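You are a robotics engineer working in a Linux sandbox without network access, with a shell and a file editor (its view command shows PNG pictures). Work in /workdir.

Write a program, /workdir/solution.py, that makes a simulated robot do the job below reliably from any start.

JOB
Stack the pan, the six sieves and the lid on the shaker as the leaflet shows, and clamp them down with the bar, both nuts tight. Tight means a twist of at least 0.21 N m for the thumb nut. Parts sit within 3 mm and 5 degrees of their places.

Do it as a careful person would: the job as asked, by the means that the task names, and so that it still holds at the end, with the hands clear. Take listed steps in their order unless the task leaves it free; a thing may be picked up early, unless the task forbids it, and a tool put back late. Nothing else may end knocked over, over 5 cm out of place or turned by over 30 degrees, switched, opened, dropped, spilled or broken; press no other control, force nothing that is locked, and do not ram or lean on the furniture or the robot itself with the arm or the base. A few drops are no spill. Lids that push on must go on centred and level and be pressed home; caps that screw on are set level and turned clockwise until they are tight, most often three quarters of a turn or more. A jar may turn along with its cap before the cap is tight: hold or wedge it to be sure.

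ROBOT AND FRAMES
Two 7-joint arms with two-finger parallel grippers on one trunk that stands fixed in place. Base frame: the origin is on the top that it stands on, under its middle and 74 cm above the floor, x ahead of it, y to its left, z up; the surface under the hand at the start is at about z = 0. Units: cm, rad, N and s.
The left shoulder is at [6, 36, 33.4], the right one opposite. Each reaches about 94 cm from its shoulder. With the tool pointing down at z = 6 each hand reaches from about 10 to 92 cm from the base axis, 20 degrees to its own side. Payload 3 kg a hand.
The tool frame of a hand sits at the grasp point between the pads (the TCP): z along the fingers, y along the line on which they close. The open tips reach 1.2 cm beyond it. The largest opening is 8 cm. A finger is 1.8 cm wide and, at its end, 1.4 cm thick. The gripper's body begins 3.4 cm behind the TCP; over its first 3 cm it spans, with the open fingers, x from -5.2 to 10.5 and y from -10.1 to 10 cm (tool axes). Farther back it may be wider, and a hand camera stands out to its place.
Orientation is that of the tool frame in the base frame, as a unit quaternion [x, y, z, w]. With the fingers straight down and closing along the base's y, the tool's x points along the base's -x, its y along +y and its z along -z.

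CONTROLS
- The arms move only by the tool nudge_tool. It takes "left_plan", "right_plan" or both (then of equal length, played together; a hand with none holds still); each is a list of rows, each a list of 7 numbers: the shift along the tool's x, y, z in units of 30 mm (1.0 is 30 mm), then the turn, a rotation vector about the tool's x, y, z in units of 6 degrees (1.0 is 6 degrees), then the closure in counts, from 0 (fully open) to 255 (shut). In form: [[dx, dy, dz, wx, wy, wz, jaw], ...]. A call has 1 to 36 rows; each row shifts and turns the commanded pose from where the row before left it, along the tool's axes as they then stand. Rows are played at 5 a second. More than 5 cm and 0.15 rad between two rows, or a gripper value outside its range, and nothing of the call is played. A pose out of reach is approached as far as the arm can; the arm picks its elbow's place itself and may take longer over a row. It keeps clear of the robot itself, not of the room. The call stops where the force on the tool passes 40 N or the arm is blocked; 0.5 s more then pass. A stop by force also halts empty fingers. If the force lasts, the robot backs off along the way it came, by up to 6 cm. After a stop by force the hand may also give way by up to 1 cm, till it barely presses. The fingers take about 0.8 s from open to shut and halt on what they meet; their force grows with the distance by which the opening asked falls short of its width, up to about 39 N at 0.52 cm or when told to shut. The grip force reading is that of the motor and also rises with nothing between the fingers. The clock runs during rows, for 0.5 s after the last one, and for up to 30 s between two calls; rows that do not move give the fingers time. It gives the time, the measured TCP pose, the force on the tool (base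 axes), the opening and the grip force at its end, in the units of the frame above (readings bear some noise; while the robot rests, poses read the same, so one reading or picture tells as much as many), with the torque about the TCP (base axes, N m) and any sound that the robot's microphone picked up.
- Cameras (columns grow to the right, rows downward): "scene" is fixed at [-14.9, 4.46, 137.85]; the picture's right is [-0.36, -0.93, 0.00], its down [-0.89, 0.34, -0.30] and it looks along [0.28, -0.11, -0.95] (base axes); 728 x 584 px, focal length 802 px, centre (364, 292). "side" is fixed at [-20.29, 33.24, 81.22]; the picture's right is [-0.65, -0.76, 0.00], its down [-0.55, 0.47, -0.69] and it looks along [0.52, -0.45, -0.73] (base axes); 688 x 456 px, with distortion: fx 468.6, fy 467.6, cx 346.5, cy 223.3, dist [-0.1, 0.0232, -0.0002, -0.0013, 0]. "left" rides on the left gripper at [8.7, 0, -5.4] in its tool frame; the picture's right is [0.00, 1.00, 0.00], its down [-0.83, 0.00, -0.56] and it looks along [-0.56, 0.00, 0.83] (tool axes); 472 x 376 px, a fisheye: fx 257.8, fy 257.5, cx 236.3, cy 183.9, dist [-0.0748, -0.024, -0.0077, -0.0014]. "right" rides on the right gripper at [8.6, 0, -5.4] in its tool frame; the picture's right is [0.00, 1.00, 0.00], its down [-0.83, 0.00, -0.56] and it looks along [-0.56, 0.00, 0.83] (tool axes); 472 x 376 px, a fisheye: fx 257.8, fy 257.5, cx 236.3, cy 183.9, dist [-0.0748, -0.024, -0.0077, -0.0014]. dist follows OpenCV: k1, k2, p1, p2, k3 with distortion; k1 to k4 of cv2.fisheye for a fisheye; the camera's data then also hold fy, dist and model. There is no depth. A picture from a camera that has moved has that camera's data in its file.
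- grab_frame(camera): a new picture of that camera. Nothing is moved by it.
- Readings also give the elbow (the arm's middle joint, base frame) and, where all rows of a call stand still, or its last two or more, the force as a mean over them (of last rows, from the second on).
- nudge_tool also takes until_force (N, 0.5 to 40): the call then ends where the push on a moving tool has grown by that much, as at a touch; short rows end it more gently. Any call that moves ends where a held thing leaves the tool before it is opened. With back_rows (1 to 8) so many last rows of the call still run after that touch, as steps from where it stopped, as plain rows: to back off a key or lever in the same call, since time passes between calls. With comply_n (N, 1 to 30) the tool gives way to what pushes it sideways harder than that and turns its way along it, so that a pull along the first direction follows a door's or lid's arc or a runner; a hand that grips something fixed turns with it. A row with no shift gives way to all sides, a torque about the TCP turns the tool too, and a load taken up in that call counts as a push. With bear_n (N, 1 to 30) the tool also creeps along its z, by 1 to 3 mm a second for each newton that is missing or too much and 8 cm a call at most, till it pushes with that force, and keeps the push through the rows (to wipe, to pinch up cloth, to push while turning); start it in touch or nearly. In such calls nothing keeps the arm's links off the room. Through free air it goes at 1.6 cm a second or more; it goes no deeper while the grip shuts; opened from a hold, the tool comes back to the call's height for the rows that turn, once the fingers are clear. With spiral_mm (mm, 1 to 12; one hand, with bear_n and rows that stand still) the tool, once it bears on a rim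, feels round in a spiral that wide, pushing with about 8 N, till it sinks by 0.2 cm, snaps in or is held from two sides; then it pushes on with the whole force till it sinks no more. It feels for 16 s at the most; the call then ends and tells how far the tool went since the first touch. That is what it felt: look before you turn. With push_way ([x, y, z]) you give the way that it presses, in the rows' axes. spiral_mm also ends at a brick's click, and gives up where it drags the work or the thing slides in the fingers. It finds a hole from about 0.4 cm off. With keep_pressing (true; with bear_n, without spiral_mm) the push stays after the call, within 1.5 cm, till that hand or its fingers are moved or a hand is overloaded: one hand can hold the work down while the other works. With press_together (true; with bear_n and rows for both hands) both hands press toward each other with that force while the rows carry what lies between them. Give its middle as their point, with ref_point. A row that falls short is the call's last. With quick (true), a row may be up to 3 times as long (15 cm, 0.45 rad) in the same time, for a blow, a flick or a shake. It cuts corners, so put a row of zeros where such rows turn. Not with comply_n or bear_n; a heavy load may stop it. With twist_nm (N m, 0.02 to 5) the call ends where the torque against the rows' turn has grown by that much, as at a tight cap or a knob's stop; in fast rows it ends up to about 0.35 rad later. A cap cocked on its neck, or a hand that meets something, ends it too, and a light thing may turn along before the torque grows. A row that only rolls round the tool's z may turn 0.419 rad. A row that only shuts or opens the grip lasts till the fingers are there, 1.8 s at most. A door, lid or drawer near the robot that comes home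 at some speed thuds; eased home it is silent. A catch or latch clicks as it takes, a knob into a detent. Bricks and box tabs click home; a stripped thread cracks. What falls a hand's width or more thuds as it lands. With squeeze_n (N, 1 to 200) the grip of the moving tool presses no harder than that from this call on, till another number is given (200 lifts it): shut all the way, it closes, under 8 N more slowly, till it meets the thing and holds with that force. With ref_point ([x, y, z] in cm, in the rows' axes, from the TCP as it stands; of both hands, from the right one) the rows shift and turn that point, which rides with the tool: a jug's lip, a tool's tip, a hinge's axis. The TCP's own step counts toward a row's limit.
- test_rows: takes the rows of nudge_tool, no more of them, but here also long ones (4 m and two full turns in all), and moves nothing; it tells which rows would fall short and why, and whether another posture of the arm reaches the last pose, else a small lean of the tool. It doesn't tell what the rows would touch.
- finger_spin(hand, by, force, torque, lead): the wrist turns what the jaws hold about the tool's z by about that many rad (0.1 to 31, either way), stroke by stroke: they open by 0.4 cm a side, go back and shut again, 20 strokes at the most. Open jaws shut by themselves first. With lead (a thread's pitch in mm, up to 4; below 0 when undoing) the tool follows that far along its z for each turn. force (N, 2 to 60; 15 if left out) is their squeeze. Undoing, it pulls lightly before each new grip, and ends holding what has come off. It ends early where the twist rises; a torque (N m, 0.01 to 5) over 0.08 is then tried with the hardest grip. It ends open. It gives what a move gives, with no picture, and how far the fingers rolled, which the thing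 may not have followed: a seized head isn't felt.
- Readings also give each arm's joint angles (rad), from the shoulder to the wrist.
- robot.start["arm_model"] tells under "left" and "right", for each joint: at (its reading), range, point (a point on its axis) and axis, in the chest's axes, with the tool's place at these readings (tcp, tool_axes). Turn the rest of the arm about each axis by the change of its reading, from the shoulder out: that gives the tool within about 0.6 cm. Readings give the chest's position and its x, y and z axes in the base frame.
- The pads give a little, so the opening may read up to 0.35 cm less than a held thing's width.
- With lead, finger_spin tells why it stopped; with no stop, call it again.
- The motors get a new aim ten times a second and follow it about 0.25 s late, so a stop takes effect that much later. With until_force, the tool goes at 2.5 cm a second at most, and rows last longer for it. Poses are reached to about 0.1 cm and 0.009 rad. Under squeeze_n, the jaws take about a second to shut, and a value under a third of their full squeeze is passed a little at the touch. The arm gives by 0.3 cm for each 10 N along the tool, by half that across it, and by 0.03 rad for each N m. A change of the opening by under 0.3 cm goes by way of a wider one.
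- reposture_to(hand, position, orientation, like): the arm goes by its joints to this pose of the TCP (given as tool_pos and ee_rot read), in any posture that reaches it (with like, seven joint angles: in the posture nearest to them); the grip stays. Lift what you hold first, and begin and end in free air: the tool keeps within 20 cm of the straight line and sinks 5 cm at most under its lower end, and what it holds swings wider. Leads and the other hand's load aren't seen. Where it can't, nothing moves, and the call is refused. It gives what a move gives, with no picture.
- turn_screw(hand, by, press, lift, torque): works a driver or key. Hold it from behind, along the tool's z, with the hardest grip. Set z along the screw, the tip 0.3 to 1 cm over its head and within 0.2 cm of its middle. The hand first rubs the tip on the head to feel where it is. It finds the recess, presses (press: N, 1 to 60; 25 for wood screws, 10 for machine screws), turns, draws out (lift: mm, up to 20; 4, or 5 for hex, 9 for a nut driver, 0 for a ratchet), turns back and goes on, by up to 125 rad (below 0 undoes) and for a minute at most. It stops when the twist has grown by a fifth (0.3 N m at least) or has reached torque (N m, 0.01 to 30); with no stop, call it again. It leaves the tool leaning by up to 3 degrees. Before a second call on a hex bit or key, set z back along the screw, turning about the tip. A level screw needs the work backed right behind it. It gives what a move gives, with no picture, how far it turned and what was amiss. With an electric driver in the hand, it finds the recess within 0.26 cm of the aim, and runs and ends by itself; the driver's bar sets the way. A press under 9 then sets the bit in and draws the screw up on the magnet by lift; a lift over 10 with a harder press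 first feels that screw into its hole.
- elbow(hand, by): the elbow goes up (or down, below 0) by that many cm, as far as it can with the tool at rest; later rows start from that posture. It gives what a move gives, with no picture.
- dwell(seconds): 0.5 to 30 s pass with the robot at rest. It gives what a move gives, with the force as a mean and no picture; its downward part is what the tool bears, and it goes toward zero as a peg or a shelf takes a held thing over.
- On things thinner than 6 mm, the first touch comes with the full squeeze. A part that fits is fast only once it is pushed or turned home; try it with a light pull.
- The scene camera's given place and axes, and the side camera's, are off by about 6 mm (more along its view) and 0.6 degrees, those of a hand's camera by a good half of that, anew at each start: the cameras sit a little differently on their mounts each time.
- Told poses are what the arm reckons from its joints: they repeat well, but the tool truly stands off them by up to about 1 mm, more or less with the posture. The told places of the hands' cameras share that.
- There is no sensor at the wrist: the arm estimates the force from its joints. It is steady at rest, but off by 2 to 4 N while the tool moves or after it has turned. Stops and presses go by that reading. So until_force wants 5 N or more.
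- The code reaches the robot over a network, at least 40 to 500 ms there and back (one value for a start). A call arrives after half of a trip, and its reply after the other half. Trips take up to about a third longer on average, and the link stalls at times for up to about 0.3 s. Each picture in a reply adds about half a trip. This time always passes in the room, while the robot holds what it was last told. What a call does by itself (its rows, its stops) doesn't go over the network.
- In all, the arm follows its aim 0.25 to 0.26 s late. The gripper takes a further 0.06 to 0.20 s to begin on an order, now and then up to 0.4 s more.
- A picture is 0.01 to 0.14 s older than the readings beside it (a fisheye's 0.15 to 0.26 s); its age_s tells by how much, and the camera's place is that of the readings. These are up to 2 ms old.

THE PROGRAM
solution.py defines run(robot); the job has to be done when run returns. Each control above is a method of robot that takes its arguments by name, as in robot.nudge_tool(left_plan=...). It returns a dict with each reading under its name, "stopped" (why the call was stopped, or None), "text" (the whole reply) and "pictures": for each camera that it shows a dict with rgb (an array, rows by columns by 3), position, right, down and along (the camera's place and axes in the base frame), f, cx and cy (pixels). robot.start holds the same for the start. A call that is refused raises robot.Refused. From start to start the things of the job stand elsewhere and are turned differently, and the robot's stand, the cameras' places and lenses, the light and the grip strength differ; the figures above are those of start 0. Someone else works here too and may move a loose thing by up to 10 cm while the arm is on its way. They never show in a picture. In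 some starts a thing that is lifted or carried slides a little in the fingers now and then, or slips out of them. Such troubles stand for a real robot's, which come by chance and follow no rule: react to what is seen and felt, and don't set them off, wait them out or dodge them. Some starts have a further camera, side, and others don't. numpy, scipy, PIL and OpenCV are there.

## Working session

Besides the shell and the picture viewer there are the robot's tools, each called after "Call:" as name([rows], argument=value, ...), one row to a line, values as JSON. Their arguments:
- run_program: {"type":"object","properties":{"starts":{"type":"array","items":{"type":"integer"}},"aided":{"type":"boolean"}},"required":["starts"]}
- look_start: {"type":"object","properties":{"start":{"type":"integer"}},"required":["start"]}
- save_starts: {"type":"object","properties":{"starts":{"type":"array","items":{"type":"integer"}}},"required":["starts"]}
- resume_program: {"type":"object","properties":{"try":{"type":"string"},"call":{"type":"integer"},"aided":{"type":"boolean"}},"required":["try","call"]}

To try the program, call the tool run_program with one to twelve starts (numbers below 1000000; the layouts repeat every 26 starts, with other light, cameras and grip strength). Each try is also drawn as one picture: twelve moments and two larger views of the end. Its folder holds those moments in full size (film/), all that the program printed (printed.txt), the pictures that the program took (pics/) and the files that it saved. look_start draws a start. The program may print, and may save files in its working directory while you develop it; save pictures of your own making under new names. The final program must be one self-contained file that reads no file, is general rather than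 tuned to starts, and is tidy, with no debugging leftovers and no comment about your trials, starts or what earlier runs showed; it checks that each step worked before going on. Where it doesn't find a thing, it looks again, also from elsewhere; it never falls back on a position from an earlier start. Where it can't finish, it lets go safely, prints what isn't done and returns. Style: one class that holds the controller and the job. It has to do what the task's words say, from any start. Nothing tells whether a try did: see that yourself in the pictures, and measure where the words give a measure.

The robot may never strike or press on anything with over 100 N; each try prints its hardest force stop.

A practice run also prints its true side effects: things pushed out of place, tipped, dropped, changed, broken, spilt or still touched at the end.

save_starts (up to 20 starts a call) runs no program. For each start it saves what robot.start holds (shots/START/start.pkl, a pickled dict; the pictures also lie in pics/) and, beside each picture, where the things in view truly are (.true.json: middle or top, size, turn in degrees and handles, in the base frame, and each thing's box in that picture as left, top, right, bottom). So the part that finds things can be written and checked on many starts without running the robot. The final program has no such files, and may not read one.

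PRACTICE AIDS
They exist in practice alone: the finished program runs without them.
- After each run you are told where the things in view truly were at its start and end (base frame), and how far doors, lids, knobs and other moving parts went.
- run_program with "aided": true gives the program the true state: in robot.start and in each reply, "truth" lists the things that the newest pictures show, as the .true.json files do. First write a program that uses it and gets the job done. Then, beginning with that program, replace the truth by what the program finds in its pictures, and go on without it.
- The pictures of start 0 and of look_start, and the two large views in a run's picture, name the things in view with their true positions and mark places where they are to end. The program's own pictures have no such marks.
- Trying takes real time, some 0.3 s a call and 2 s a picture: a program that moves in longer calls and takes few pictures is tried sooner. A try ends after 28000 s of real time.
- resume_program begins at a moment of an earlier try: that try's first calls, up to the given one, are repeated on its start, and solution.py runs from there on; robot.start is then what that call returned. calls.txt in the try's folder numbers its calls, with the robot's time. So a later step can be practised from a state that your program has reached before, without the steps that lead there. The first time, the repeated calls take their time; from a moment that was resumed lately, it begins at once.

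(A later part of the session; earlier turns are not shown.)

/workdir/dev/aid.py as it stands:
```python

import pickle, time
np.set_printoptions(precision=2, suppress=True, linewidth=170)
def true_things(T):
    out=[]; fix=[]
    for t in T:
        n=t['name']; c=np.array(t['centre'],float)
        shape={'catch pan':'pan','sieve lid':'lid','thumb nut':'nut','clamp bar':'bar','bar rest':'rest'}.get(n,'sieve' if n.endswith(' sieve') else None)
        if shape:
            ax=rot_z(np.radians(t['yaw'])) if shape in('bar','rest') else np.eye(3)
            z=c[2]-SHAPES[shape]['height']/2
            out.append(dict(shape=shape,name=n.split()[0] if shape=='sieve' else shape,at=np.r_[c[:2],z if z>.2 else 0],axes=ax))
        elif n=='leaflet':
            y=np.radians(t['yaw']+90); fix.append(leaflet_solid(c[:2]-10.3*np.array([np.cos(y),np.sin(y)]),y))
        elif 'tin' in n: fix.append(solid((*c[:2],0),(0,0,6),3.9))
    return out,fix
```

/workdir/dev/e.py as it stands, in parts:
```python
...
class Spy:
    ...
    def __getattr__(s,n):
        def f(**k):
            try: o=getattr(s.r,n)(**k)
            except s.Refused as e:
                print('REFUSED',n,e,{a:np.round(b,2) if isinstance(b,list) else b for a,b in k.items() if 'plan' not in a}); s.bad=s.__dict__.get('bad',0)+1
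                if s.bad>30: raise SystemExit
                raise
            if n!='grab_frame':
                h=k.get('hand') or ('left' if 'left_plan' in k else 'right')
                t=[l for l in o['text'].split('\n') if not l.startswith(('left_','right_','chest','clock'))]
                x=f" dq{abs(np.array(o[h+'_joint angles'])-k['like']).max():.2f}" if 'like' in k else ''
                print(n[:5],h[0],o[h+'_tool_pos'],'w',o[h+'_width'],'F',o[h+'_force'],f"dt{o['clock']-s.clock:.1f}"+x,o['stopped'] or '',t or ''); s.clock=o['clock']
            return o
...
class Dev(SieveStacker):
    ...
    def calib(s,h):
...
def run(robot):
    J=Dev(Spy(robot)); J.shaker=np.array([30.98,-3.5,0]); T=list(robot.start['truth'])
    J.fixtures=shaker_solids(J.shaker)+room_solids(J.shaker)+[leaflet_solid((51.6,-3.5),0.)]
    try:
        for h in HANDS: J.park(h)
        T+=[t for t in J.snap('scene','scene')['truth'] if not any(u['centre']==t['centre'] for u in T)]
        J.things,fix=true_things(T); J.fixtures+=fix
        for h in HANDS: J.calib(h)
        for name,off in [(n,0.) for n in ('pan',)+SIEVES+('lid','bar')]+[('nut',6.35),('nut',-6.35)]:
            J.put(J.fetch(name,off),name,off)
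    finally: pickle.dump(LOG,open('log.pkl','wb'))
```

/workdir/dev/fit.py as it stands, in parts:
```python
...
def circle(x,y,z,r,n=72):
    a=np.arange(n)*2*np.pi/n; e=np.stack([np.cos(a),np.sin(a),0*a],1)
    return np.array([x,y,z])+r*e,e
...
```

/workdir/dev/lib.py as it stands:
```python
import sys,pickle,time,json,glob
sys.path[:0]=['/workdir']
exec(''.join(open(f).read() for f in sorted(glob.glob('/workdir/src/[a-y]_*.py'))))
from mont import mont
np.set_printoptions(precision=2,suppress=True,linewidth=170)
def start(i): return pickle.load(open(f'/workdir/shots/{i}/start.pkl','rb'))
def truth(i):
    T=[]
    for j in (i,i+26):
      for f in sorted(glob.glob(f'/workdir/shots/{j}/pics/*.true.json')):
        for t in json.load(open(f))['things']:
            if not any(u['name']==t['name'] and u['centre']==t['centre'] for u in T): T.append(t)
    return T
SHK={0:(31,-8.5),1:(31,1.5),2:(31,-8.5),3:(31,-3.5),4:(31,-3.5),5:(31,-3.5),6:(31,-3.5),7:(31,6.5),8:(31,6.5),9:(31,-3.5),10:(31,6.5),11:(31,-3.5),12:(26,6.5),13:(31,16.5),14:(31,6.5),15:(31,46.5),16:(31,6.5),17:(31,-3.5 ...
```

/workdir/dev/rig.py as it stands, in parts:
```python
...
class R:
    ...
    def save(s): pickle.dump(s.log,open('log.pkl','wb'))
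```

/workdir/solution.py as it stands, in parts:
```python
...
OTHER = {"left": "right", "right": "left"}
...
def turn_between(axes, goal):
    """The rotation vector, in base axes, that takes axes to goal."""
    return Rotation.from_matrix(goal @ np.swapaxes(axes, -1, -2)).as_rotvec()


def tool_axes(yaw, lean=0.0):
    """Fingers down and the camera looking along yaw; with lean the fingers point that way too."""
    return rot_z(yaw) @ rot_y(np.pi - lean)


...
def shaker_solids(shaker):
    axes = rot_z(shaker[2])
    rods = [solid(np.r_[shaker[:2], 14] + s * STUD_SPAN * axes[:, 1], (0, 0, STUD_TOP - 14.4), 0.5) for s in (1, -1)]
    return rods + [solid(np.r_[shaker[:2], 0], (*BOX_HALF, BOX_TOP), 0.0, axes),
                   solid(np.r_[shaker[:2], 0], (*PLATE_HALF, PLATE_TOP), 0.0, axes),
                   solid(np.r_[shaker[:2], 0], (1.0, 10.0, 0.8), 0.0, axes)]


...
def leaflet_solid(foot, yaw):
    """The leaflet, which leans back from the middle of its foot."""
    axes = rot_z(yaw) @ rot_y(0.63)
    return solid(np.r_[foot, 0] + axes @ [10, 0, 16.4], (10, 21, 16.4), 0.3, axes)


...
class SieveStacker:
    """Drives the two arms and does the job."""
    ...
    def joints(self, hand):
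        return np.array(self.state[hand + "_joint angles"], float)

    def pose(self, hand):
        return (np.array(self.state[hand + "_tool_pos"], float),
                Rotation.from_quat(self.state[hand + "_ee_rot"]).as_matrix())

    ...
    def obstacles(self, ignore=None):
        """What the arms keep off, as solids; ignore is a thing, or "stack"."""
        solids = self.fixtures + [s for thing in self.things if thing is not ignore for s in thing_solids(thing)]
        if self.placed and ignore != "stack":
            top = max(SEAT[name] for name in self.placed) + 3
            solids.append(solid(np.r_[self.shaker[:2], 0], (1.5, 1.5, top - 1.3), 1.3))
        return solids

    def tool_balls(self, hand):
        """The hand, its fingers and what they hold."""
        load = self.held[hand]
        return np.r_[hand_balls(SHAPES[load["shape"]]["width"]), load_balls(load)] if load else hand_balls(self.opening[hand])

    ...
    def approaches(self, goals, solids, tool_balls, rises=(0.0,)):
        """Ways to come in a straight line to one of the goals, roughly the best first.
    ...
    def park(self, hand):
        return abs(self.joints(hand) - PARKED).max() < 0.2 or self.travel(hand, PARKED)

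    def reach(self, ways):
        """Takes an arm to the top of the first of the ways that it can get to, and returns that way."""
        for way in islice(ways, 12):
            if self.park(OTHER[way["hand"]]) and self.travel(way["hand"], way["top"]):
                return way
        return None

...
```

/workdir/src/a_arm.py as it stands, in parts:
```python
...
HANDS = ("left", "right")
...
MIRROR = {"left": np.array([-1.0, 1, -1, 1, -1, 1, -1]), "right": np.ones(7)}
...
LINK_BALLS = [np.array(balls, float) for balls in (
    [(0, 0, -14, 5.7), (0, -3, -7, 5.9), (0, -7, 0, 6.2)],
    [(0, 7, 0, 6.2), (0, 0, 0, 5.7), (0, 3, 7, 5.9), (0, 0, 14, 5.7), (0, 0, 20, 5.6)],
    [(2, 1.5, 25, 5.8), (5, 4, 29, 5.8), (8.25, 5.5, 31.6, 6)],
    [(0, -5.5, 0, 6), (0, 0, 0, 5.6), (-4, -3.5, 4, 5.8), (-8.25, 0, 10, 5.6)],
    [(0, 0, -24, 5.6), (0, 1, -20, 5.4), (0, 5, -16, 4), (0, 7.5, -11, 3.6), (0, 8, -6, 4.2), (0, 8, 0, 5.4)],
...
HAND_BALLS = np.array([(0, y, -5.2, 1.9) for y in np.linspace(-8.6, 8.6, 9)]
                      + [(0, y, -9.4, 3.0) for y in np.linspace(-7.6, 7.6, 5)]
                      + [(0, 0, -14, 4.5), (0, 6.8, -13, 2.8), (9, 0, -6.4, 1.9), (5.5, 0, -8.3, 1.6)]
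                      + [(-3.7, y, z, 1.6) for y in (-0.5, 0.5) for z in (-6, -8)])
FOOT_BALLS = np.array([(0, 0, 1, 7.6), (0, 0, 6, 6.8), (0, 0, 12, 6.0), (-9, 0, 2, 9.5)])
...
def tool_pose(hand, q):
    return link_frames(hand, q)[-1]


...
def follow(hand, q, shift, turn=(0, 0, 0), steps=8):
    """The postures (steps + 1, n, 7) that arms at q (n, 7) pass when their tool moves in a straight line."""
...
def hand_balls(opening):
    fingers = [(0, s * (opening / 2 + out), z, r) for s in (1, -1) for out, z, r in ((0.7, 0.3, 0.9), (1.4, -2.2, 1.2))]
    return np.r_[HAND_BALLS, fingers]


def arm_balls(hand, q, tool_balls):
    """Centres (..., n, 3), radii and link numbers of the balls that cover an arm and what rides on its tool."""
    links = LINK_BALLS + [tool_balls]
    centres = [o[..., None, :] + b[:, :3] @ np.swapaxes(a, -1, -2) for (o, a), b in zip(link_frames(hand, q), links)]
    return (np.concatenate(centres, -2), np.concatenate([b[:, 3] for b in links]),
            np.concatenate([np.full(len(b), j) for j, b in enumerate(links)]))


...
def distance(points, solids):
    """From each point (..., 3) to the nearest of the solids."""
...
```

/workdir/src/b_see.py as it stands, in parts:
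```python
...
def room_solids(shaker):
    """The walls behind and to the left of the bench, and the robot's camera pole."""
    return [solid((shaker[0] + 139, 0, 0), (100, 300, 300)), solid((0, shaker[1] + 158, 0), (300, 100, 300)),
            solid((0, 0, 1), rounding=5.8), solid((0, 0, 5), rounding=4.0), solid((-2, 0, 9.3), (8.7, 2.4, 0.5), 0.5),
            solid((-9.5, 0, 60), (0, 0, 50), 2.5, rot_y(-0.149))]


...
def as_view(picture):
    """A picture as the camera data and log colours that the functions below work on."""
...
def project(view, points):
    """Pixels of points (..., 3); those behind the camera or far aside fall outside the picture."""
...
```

View /workdir/runs/013_start4/film.png

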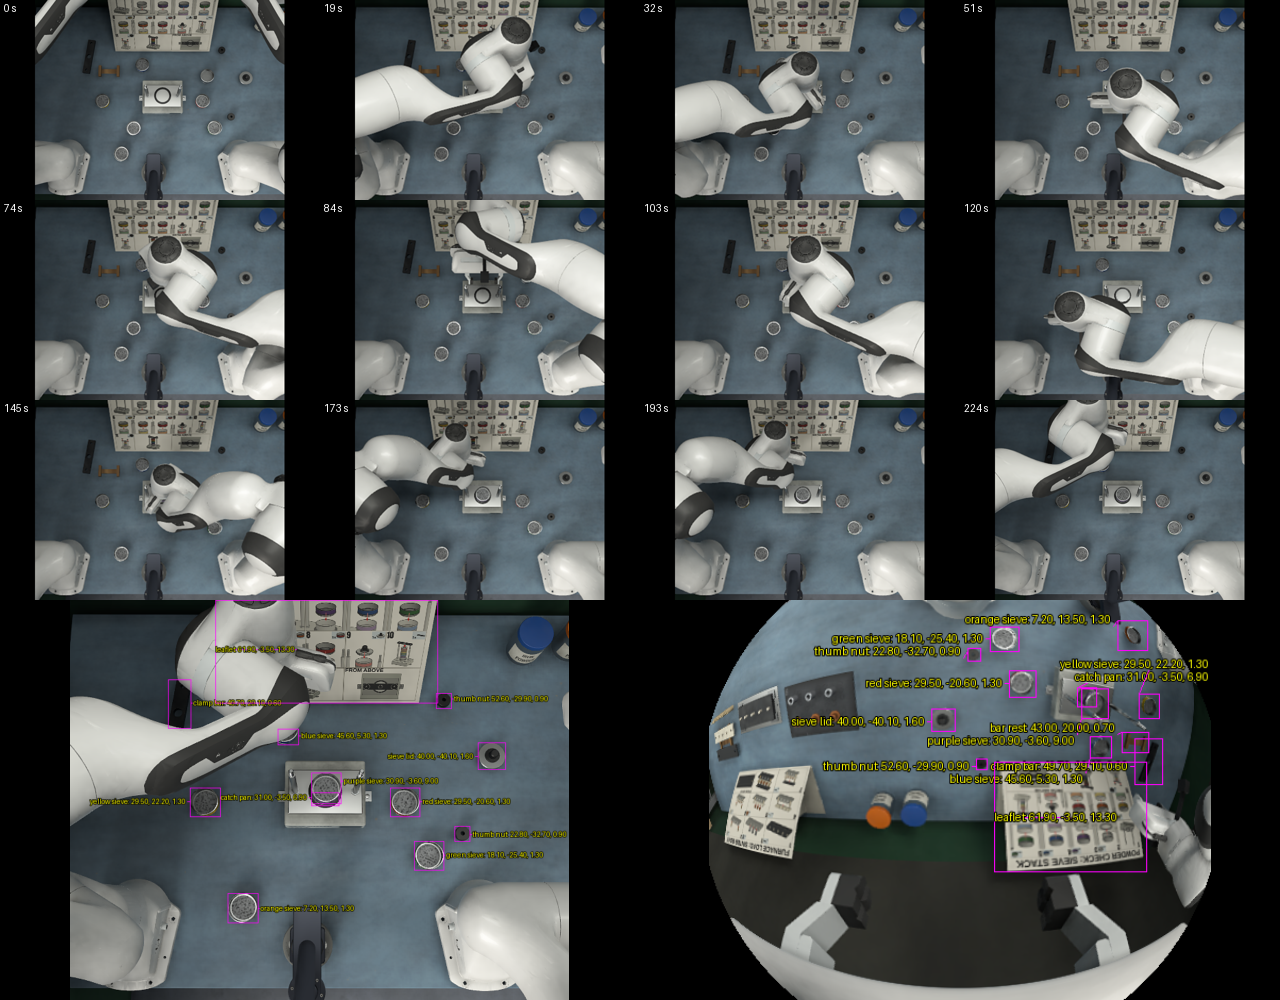

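```bash
cd /workdir; cat dev/v3.py; cat mont.py; python - <<'E'
import re
s=open('/workdir/src/a_arm.py').read()
s=s.replace('''    links = LINK_BALLS + [tool_balls]
''','''    links = [balls * [1, MIRROR[hand][0], 1, 1] for balls in LINK_BALLS] + [tool_balls]
''')
s=s.replace('''[(0, 0, -14, 4.5), (0, 6.8, -13, 2.8), (9, 0, -6.4, 1.9), (5.5, 0, -8.3, 1.6)]''','''[(0, 0, -14, 4.5), (0, 6.8, -13, 2.8), (0, -6.8, -13, 2.8), (9, 0, -6.4, 1.9), (5.5, 0, -8.3, 1.6)]''')
open('/workdir/src/a_arm.py','w').write(s)
E
cat > dev/w2.py <<'E'
exec(open('/workdir/dev/lib.py').read())
ims=[]
for i in (0,2,5,9):
    s=start(i)
    for cam in ('scene','side'):
        if cam not in s['pictures']: continue
        p=s['pictures'][cam]; v=as_view(p); im=np.ascontiguousarray(p['rgb']).copy()
        for h in HANDS:
            c,r,k=arm_balls(h,np.array(s[h+'_joint angles']),hand_balls(8))
            px=project(v,c); d=(c-v['origin'])@v['axes'][:,2]
            for a,b,e in zip(px,r,d):
                if a[0]!=-100: cv2.circle(im,tuple(int(x) for x in a),int(b*v['focal'][0]/e),(255,0,0),1)
        ims.append(im)
from PIL import Image
W=728;H=584
out=np.zeros((H*2,W*2,3),np.uint8)
for n,im in enumerate(ims[:4]): out[n//2*H:n//2*H+im.shape[0],n%2*W:n%2*W+im.shape[1]]=im[:H,:W]
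Image.fromarray(out).save('v/w2.png')
E
python dev/w2.py
```

```text
from lib import *
def line(im,v,P,col):
    uv=project(v,np.array(P,float))*K
    cv2.polylines(im,[uv.round().astype(np.int32)+K//2],False,col,1,cv2.LINE_AA)
def circ(c,r,z): a=np.linspace(0,6.3,40); return np.c_[c[0]+r*np.cos(a),c[1]+r*np.sin(a),z+0*a]
K=3
def pic(v,rgb,at):
    im=cv2.resize(rgb[:,:,::-1],None,fx=K,fy=K,interpolation=cv2.INTER_CUBIC); im=(255*(im/255.)**.7).astype(np.uint8)
    line(im,v,circ((0,0),5.5,0),(0,255,255)); line(im,v,[(7.5,3,10),(7.5,-3,10),(-10,-3,10),(-10,3,10),(7.5,3,10)],(0,0,255))
    for y in(36,-36):
        line(im,v,circ((6,y),7.4,0),(0,255,255)); line(im,v,circ((6,y),5.7,14),(0,0,255))
    u=(project(v,np.array(at,float))*K).astype(int); im=cv2.copyMakeBorder(im,300,300,300,300,0)
    return im[u[1]+70:u[1]+530,u[0]+70:u[0]+530]
ims=[]
for i,c,at in((0,'side',(0,0,6)),(6,'scene',(0,0,6)),(22,'scene',(0,0,6)),(0,'side',(6,-36,6)),(22,'scene',(6,36,6)),(9,'side',(0,0,6)),(17,'side',(0,0,6))):
    p=start(i)['pictures'][c]; ims.append(pic(as_view(p),p['rgb'],at))
L=pickle.load(open('/workdir/runs/006_start4/log.pkl','rb'))
for k,at in((12,(0,0,6)),): ims.append(pic(as_view(L[k][1]),L[k][1]['rgb'],at))
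mont([i for i in ims if i.size],4,'/workdir/v/a.png',1)
import cv2, numpy as np, sys
def mont(files, cols, out, scale=1.0, labels=None):
    ims=[cv2.imread(f) if isinstance(f,str) else f for f in files]
    ims=[cv2.resize(i,None,fx=scale,fy=scale,interpolation=cv2.INTER_AREA if scale<1 else cv2.INTER_CUBIC) for i in ims]
    h=max(i.shape[0] for i in ims); w=max(i.shape[1] for i in ims)
    rows=(len(ims)+cols-1)//cols
    M=np.zeros((rows*h,cols*w,3),np.uint8)
    for k,i in enumerate(ims):
        r,c=divmod(k,cols); M[r*h:r*h+i.shape[0],c*w:c*w+i.shape[1]]=i
        if labels: cv2.putText(M,str(labels[k]),(c*w+4,r*h+16),0,0.55,(0,255,255),1,cv2.LINE_AA)
    cv2.imwrite(out,M)
```

View /workdir/v/w2.png

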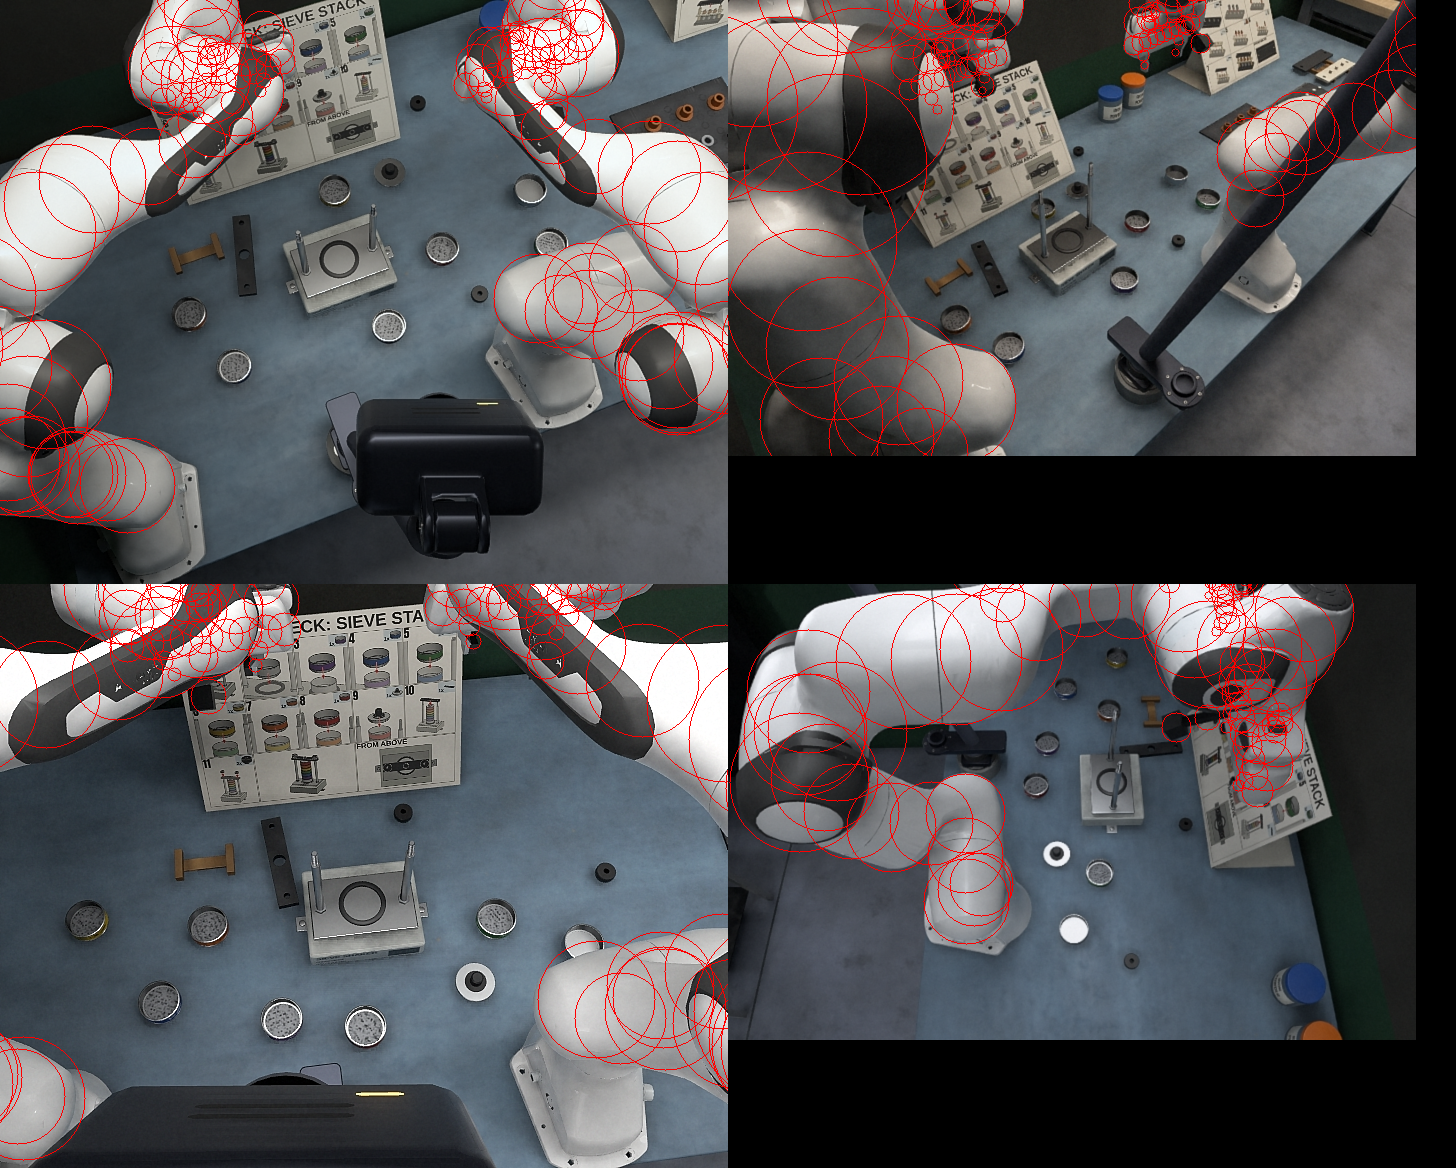

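```bash
cd /workdir; python - <<'E'
s=open('dev/e.py').read()
s=s.replace("""if not l.startswith(('left_','right_','chest','clock'))]""","""if not l.startswith(('left_','right_','chest','clock','hardest press','stops so far')) and 'joints allow' not in l]""")
s=s.replace("for h in HANDS: J.calib(h)\n","pass\n")
s=s.replace("o['stopped'] or ''","(o['stopped'] or '')[:70]")
open('dev/e.py','w').write(s)
E
cat src/[a-y]_*.py dev/aid.py dev/e.py > solution.py
```

```text
(no output)
```

Call:
run_program(starts=[4], aided=true)

```text
start 4: the program crashed; ended at 150 s after 86 calls; force stops 0; side effects: none; picture: runs/014_start4/film.png
truly, at the start (base frame, cm): catch pan middle [40.5, -22.8, 1.4], turned -67.0 degrees; purple sieve middle [17.9, 8.7, 1.3], turned 122.0 degrees; blue sieve middle [45.6, 5.3, 1.3], turned 78.0 degrees; green sieve middle [18.1, -25.4, 1.3], turned 36.0 degrees; yellow sieve middle [29.5, 22.2, 1.3], turned 144.0 degrees; orange sieve middle [7.2, 13.5, 1.3], turned -2.0 degrees; red sieve middle [29.5, -20.6, 1.3], turned 49.0 degrees; sieve lid middle [40.0, -40.1, 1.6], turned -123.0 degrees; clamp bar middle [49.7, 29.1, 0.6], turned -7.0 degrees; thumb nut middle [22.8, -32.7, 0.9], turned 2.0 degrees; thumb nut middle [52.6, -29.9, 0.9], turned 125.0 degrees; iron powder tin middle [65.0, -48.5, 4.5], turned -96.0 degrees; leaflet middle [61.9, -3.5, 13.3], turned -90.0 degrees
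truly, at the end (base frame, cm): catch pan middle [31.0, -3.5, 6.9], turned -58.0 degrees; purple sieve middle [31.0, -3.6, 9.0], turned 176.0 degrees; blue sieve middle [31.0, -3.5, 11.0], turned 54.0 degrees; green sieve middle [18.1, -25.4, 1.3], turned 36.0 degrees; yellow sieve middle [29.5, 22.2, 1.3], turned 144.0 degrees; orange sieve middle [7.2, 13.5, 1.3], turned -2.0 degrees; red sieve middle [29.5, -20.6, 1.3], turned 49.0 degrees; sieve lid middle [40.0, -40.1, 1.6], turned -123.0 degrees; clamp bar middle [49.7, 29.1, 0.6], turned -7.0 degrees; thumb nut middle [22.8, -32.7, 0.9], turned 2.0 degrees; thumb nut middle [52.6, -29.9, 0.9], turned 125.0 degrees
91] w 7.65 F [0.7, -1.4, -0.2] dt2.9  ["left hand out of reach, approached as far as the arm can: row 6 (row 6: the arm would meet the robot's body; short by 2.8 cm and 0.0 rad)"]
nudge l [18.05, -25.27, 30.03] w 7.65 F [0.5, -0.2, -1.6] dt2.2  
repos l [18.08, -25.4, 30.09] w 7.65 F [0.8, -0.2, -1.5] dt1.5 dq0.05  
nudge l [18.1, -25.41, 11.89] w 7.65 F [1.4, -0.3, -0.6] dt2.8  ["left hand out of reach, approached as far as the arm can: row 6 (row 6: the arm would meet the robot's body; short by 2.8 cm and 0.0 rad)"]
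nudge l [18.14, -25.39, 30.04] w 7.65 F [0.2, -0.7, -1.3] dt2.4  
repos l [18.11, -25.42, 30.09] w 7.65 F [0.5, -0.9, -2.1] dt1.3 dq0.04  
nudge l [18.09, -25.37, 11.83] w 7.65 F [0.9, -1.1, -0.5] dt2.9  ["left hand out of reach, approached as far as the arm can: row 6 (row 6: the arm would meet the robot's body; short by 2.8 cm and 0.0 rad)"]
nudge l [18.12, -25.44, 30.13] w 7.65 F [0.0, -1.0, -1.8] dt2.3  
repos l [18.11, -25.36, 30.06] w 7.65 F [0.8, -1.7, 0.3] dt1.4 dq0.04  
nudge l [18.06, -25.42, 11.89] w 7.65 F [0.3, -0.9, -0.8] dt2.8  ["left hand out of reach, approached as far as the arm can: row 6 (row 6: the arm would meet the robot's body; short by 2.8 cm and 0.0 rad)"]
nudge l [18.13, -25.4, 30.13] w 7.65 F [1.1, -1.0, -1.7] dt2.2  
repos l [18.11, -25.43, 30.06] w 7.65 F [1.3, -1.0, -1.8] dt1.4 dq0.04  
nudge l [18.05, -25.38, 11.82] w 7.65 F [1.6, 0.2, -0.3] dt2.8  ["left hand out of reach, approached as far as the arm can: row 6 (row 6: the arm would meet the robot's body; short by 2.8 cm and 0.0 rad)"]
nudge l [18.13, -25.43, 30.27] w 7.65 F [1.1, -0.9, -2.1] dt2.2  
repos l [18.11, -25.46, 30.07] w 7.65 F [0.6, -1.7, -1.5] dt1.4 dq0.03  
nudge l [18.11, -25.38, 11.85] w 7.65 F [1.4, -1.4, 1.2] dt3.0  ["left hand out of reach, approached as far as the arm can: row 6 (row 6: the arm would meet the robot's body; short by 2.8 cm and 0.0 rad)"]
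nudge l [18.1, -25.44, 30.14] w 7.65 F [1.3, -1.4, -1.3] dt2.1  
Traceback (most recent call last):
  File "solution.py", line 734, in run
    J.put(J.fetch(name,off),name,off)
    ~~~~~^^^^^^^^^^^^^^^^^^^^^^^^^^^^
  File "solution.py", line 713, in put
    load=s.held[h]; way=s.reach(s.seat_ways(h,name,load,off)); p=way['point']; s.working=h
         ~~~~~~^^^
KeyError: None
```

```bash
cd /workdir; cat > dev/w1.py <<'E'
exec(open('/workdir/dev/lib.py').read())
L=pickle.load(open('/workdir/runs/014_start4/log.pkl','rb'))
l=L[-1]; print(l['tag'])
q=np.array(l['state']['left_joint angles']); print(q,l['state']['left_tool_pos'],l['state']['left_elbow'], tool_pose('left',q)[1]); 
oq=np.array(l['state']['right_joint angles']); print(oq)
for dz in (-12,-18.2,-21,-28):
    q2=follow('left',q[None],[0,0,dz],steps=8)[-1,0]
    c,r,k=arm_balls('left',q2,hand_balls(7.7))
    c2,r2,k2=arm_balls('right',oq,HAND_BALLS)
    c2=np.r_[c2,FOOT_BALLS[:,:3]+[6,-36,0]]; r2=np.r_[r2,FOOT_BALLS[:,3]]; k2=np.r_[k2,[-1]*4]
    d=np.linalg.norm(c[:,None]-c2,axis=2)-r[:,None]-r2
    o=np.dstack(np.unravel_index(np.argsort(d.ravel())[:4],d.shape))[0]
    print(dz,q2)
    for a,b in o: print('  ',k[a],c[a],r[a],k2[b],c2[b],r2[b],d[a,b].round(1))
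    print('  pole',(distance(c,room_solids([31,-3.5])[2:])-r).min(), k[(distance(c,room_solids([31,-3.5])[2:])-r).argmin()])
E
python dev/w1.py
```

```text
top
[ 0.78  0.32  0.66  1.8  -0.22  1.09 -1.88] [18.11, -25.46, 30.07] [14.01, 20.98, 61.31] [[ 0.97 -0.26 -0.  ]
 [-0.26 -0.97  0.  ]
 [-0.   -0.   -1.  ]]
[ 0.   -0.9  -0.    2.05  0.    1.99  0.  ]
-12 [ 0.83  0.49  0.59  1.9  -0.35  0.85 -1.8 ]
   5 [ 18.19 -25.41  34.71] 4.5 1 [  5.99 -29.    33.4 ] 6.2 2.1
   6 [ 18.19 -25.41  32.01] 4.5 1 [  5.99 -29.    33.4 ] 6.2 2.1
   6 [ 16.43 -31.98  31.01] 2.8 1 [  5.99 -29.    33.4 ] 6.2 2.1
   4 [ 10.47 -16.35  38.71] 5.4 1 [  5.99 -29.    33.4 ] 6.2 2.8
  pole 14.015442345247846 4
-18.2 [ 0.87  0.6   0.53  1.91 -0.43  0.75 -1.75]
   5 [ 18.19 -25.41  32.51] 4.6 1 [  5.99 -29.    33.4 ] 6.2 1.9
   6 [ 16.23 -32.75  21.21] 3.0 0 [  6.  -36.   19.4] 5.7 2.2
   5 [ 18.19 -25.41  36.51] 4.6 1 [  5.99 -29.    33.4 ] 6.2 2.3
   4 [ 10.93 -15.99  32.51] 5.4 1 [  5.99 -29.    33.4 ] 6.2 2.3
  pole 14.139705376816291 4
-21 [ 0.89  0.65  0.5   1.9  -0.47  0.71 -1.73]
   5 [ 18.19 -25.41  33.71] 4.6 1 [  5.99 -29.    33.4 ] 6.2 1.9
   6 [ 16.23 -32.75  18.41] 3.0 0 [  6.  -36.   19.4] 5.7 2.1
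   5 [ 18.19 -25.41  29.71] 4.6 1 [  5.99 -29.    33.4 ] 6.2 2.4
   6 [ 15.97 -33.72  14.21] 1.9 -1 [  6. -36.  12.] 6.0 2.6
  pole 14.065593250807268 4
-28 [ 0.95  0.8   0.43  1.86 -0.54  0.61 -1.68]
   6 [ 15.97 -33.71   7.21] 1.9 -1 [  6. -36.   6.] 6.8 1.6
   6 [ 16.23 -32.75  11.41] 3.0 -1 [  6. -36.  12.] 6.0 1.7
   6 [ 16.23 -32.75  11.41] 3.0 -1 [  6. -36.   6.] 6.8 2.2
   6 [ 15.97 -33.71   7.21] 1.9 -1 [  6. -36.   1.] 7.6 2.5
  pole 13.142469645454268 4
```

```bash
cd /workdir; cat > dev/e3.py <<'E'

def run(robot):
    J=SieveStacker(robot); J.shaker=np.array([30.98,-3.5,0])
    J.fixtures=shaker_solids(J.shaker)+room_solids(J.shaker)+[leaflet_solid((51.6,-3.5),0.)]
    for h in HANDS: J.park(h)
    rng=np.random.default_rng(0); out=[]
    for h,p0 in (('left',(28,-20,32)),('left',(30,25,32)),('right',(28,20,32)),('right',(30,-20,32))):
        J.reach(J.approaches([dict(hand=h,point=np.array(p0,float),axes=tool_axes(0.),cost=0)],J.obstacles(),J.tool_balls(h)))
        p,ax=J.pose(h)
        for k in range(70):
            yaw=rng.uniform(-2,2); z=rng.uniform(2,12) if k%2 else rng.uniform(2,32)
            s=np.sign(p0[1])
            tgt=np.array([6,36*s,z]) if k%3 else np.array([0,0,z])
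            a=rng.uniform(-.2,1.6)*-s if k%3 else rng.uniform(-1.5,1.5)
            mid=tgt+(28 if k%3 else 24)*np.array([np.cos(a),np.sin(a),0])
            a2=tool_axes(yaw)
            rows=[list((mid-p)@ax/3)+list(turn_between(ax,a2)@ax/np.radians(6))+[0], list((tgt-mid)*.8@a2/3)+[0,0,0,0]]
            rows=[[float(v) for v in r] for r in rows]
            try: r=robot.test_rows(**{h+'_plan':rows})
            except robot.Refused as e: print(e); continue
            out.append(dict(h=h,q=J.joints(h),oq=J.joints(OTHER[h]),p=p,ax=ax,mid=mid,a2=a2,end=mid+(tgt-mid)*.8,r=r))
            if k<3: print(r)
    import pickle; pickle.dump(out,open('probe.pkl','wb'))
E
cat src/[a-y]_*.py dev/e3.py > solution.py
```

```text
(no output)
```

Call:
run_program(starts=[4], aided=true)

```text
start 4: the program ran to its end; ended at 159 s after 289 calls; force stops 0; side effects: none; picture: runs/015_start4/film.png
truly, at the start (base frame, cm): catch pan middle [40.5, -22.8, 1.4], turned -67.0 degrees; purple sieve middle [17.9, 8.7, 1.3], turned 122.0 degrees; blue sieve middle [45.6, 5.3, 1.3], turned 78.0 degrees; green sieve middle [18.1, -25.4, 1.3], turned 36.0 degrees; yellow sieve middle [29.5, 22.2, 1.3], turned 144.0 degrees; orange sieve middle [7.2, 13.5, 1.3], turned -2.0 degrees; red sieve middle [29.5, -20.6, 1.3], turned 49.0 degrees; sieve lid middle [40.0, -40.1, 1.6], turned -123.0 degrees; clamp bar middle [49.7, 29.1, 0.6], turned -7.0 degrees; thumb nut middle [22.8, -32.7, 0.9], turned 2.0 degrees; thumb nut middle [52.6, -29.9, 0.9], turned 125.0 degrees; iron powder tin middle [65.0, -48.5, 4.5], turned -96.0 degrees; leaflet middle [61.9, -3.5, 13.3], turned -90.0 degrees
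truly, at the end (base frame, cm): catch pan middle [40.5, -22.8, 1.4], turned -67.0 degrees; purple sieve middle [17.9, 8.7, 1.3], turned 122.0 degrees; blue sieve middle [45.6, 5.3, 1.3], turned 78.0 degrees; green sieve middle [18.1, -25.4, 1.3], turned 36.0 degrees; yellow sieve middle [29.5, 22.2, 1.3], turned 144.0 degrees; orange sieve middle [7.2, 13.5, 1.3], turned -2.0 degrees; red sieve middle [29.5, -20.6, 1.3], turned 49.0 degrees; sieve lid middle [40.0, -40.1, 1.6], turned -123.0 degrees; clamp bar middle [49.7, 29.1, 0.6], turned -7.0 degrees; thumb nut middle [22.8, -32.7, 0.9], turned 2.0 degrees; thumb nut middle [52.6, -29.9, 0.9], turned 125.0 degrees; leaflet middle [61.9, -3.5, 13.3], turned -90.0 degrees
'tilt': 0, 'foot_top_z': [0.0, 3.2]}, {'name': 'clamp bar', 'centre': [49.7, 29.1, 0.6], 'size': [15.4, 3.2, 1.2], 'yaw': -7.0, 'tilt': 0, 'foot_top_z': [0.0, 1.2]}, {'name': 'thumb nut', 'centre': [22.8, -32.7, 0.9], 'size': [3.0, 3.0, 1.8], 'yaw': 2.0, 'tilt': 0, 'foot_top_z': [0.0, 1.8]}, {'name': 'thumb nut', 'centre': [52.6, -29.9, 0.9], 'size': [3.0, 3.0, 1.8], 'yaw': 125.0, 'tilt': 0, 'foot_top_z': [0.0, 1.8]}, {'name': 'leaflet', 'centre': [61.9, -3.5, 13.3], 'size': [42.0, 19.3, 26.5], 'yaw': -90.0, 'tilt': 0, 'foot_top_z': [0.0, 26.5]}], 'pictures': {}}
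{'stopped': None, 'text': "right hand would fall short: row 2 (row 2: the arm would meet the robot's body; short by 21.8 cm and 0.0 rad; no clear posture reaches the last pose from here)", 'right hand would fall short': "row 2 (row 2: the arm would meet the robot's body; short by 21.8 cm and 0.0 rad; no clear posture reaches the last pose from here)", 'truth': [{'name': 'catch pan', 'centre': [40.5, -22.8, 1.4], 'size': [5.9, 5.9, 2.7], 'yaw': -67.0, 'tilt': 0, 'foot_top_z': [0.0, 2.7]}, {'name': 'purple sieve', 'centre': [17.9, 8.7, 1.3], 'size': [5.9, 5.9, 2.5], 'yaw': 122.0, 'tilt': 0, 'foot_top_z': [0.0, 2.5]}, {'name': 'blue sieve', 'centre': [45.6, 5.3, 1.3], 'size': [5.9, 5.9, 2.5], 'yaw': 78.0, 'tilt': 0, 'foot_top_z': [0.0, 2.5]}, {'name': 'green sieve', 'centre': [18.1, -25.4, 1.3], 'size': [5.9, 5.9, 2.5], 'yaw': 36.0, 'tilt': 0, 'foot_top_z': [0.0, 2.5]}, {'name': 'yellow sieve', 'centre': [29.5, 22.2, 1.3], 'size': [5.9, 5.9, 2.5], 'yaw': 144.0, 'tilt': 0, 'foot_top_z': [0.0, 2.5]}, {'name': 'orange sieve', 'centre': [7.2, 13.5, 1.3], 'size': [5.9, 5.9, 2.5], 'yaw': -2.0, 'tilt': 0, 'foot_top_z': [0.0, 2.5]}, {'name': 'red sieve', 'centre': [29.5, -20.6, 1.3], 'size': [5.9, 5.9, 2.5], 'yaw': 49.0, 'tilt': 0, 'foot_top_z': [0.0, 2.5]}, {'name': 'sieve lid', 'centre': [40.0, -40.1, 1.6], 'size': [5.9, 5.9, 3.2], 'yaw': -123.0, 'tilt': 0, 'foot_top_z': [0.0, 3.2]}, {'name': 'clamp bar', 'centre': [49.7, 29.1, 0.6], 'size': [15.4, 3.2, 1.2], 'yaw': -7.0, 'tilt': 0, 'foot_top_z': [0.0, 1.2]}, {'name': 'thumb nut', 'centre': [22.8, -32.7, 0.9], 'size': [3.0, 3.0, 1.8], 'yaw': 2.0, 'tilt': 0, 'foot_top_z': [0.0, 1.8]}, {'name': 'thumb nut', 'centre': [52.6, -29.9, 0.9], 'size': [3.0, 3.0, 1.8], 'yaw': 125.0, 'tilt': 0, 'foot_top_z': [0.0, 1.8]}, {'name': 'leaflet',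 'centre': [61.9, -3.5, 13.3], 'size': [42.0, 19.3, 26.5], 'yaw': -90.0, 'tilt': 0, 'foot_top_z': [0.0, 26.5]}], 'pictures': {}}
```

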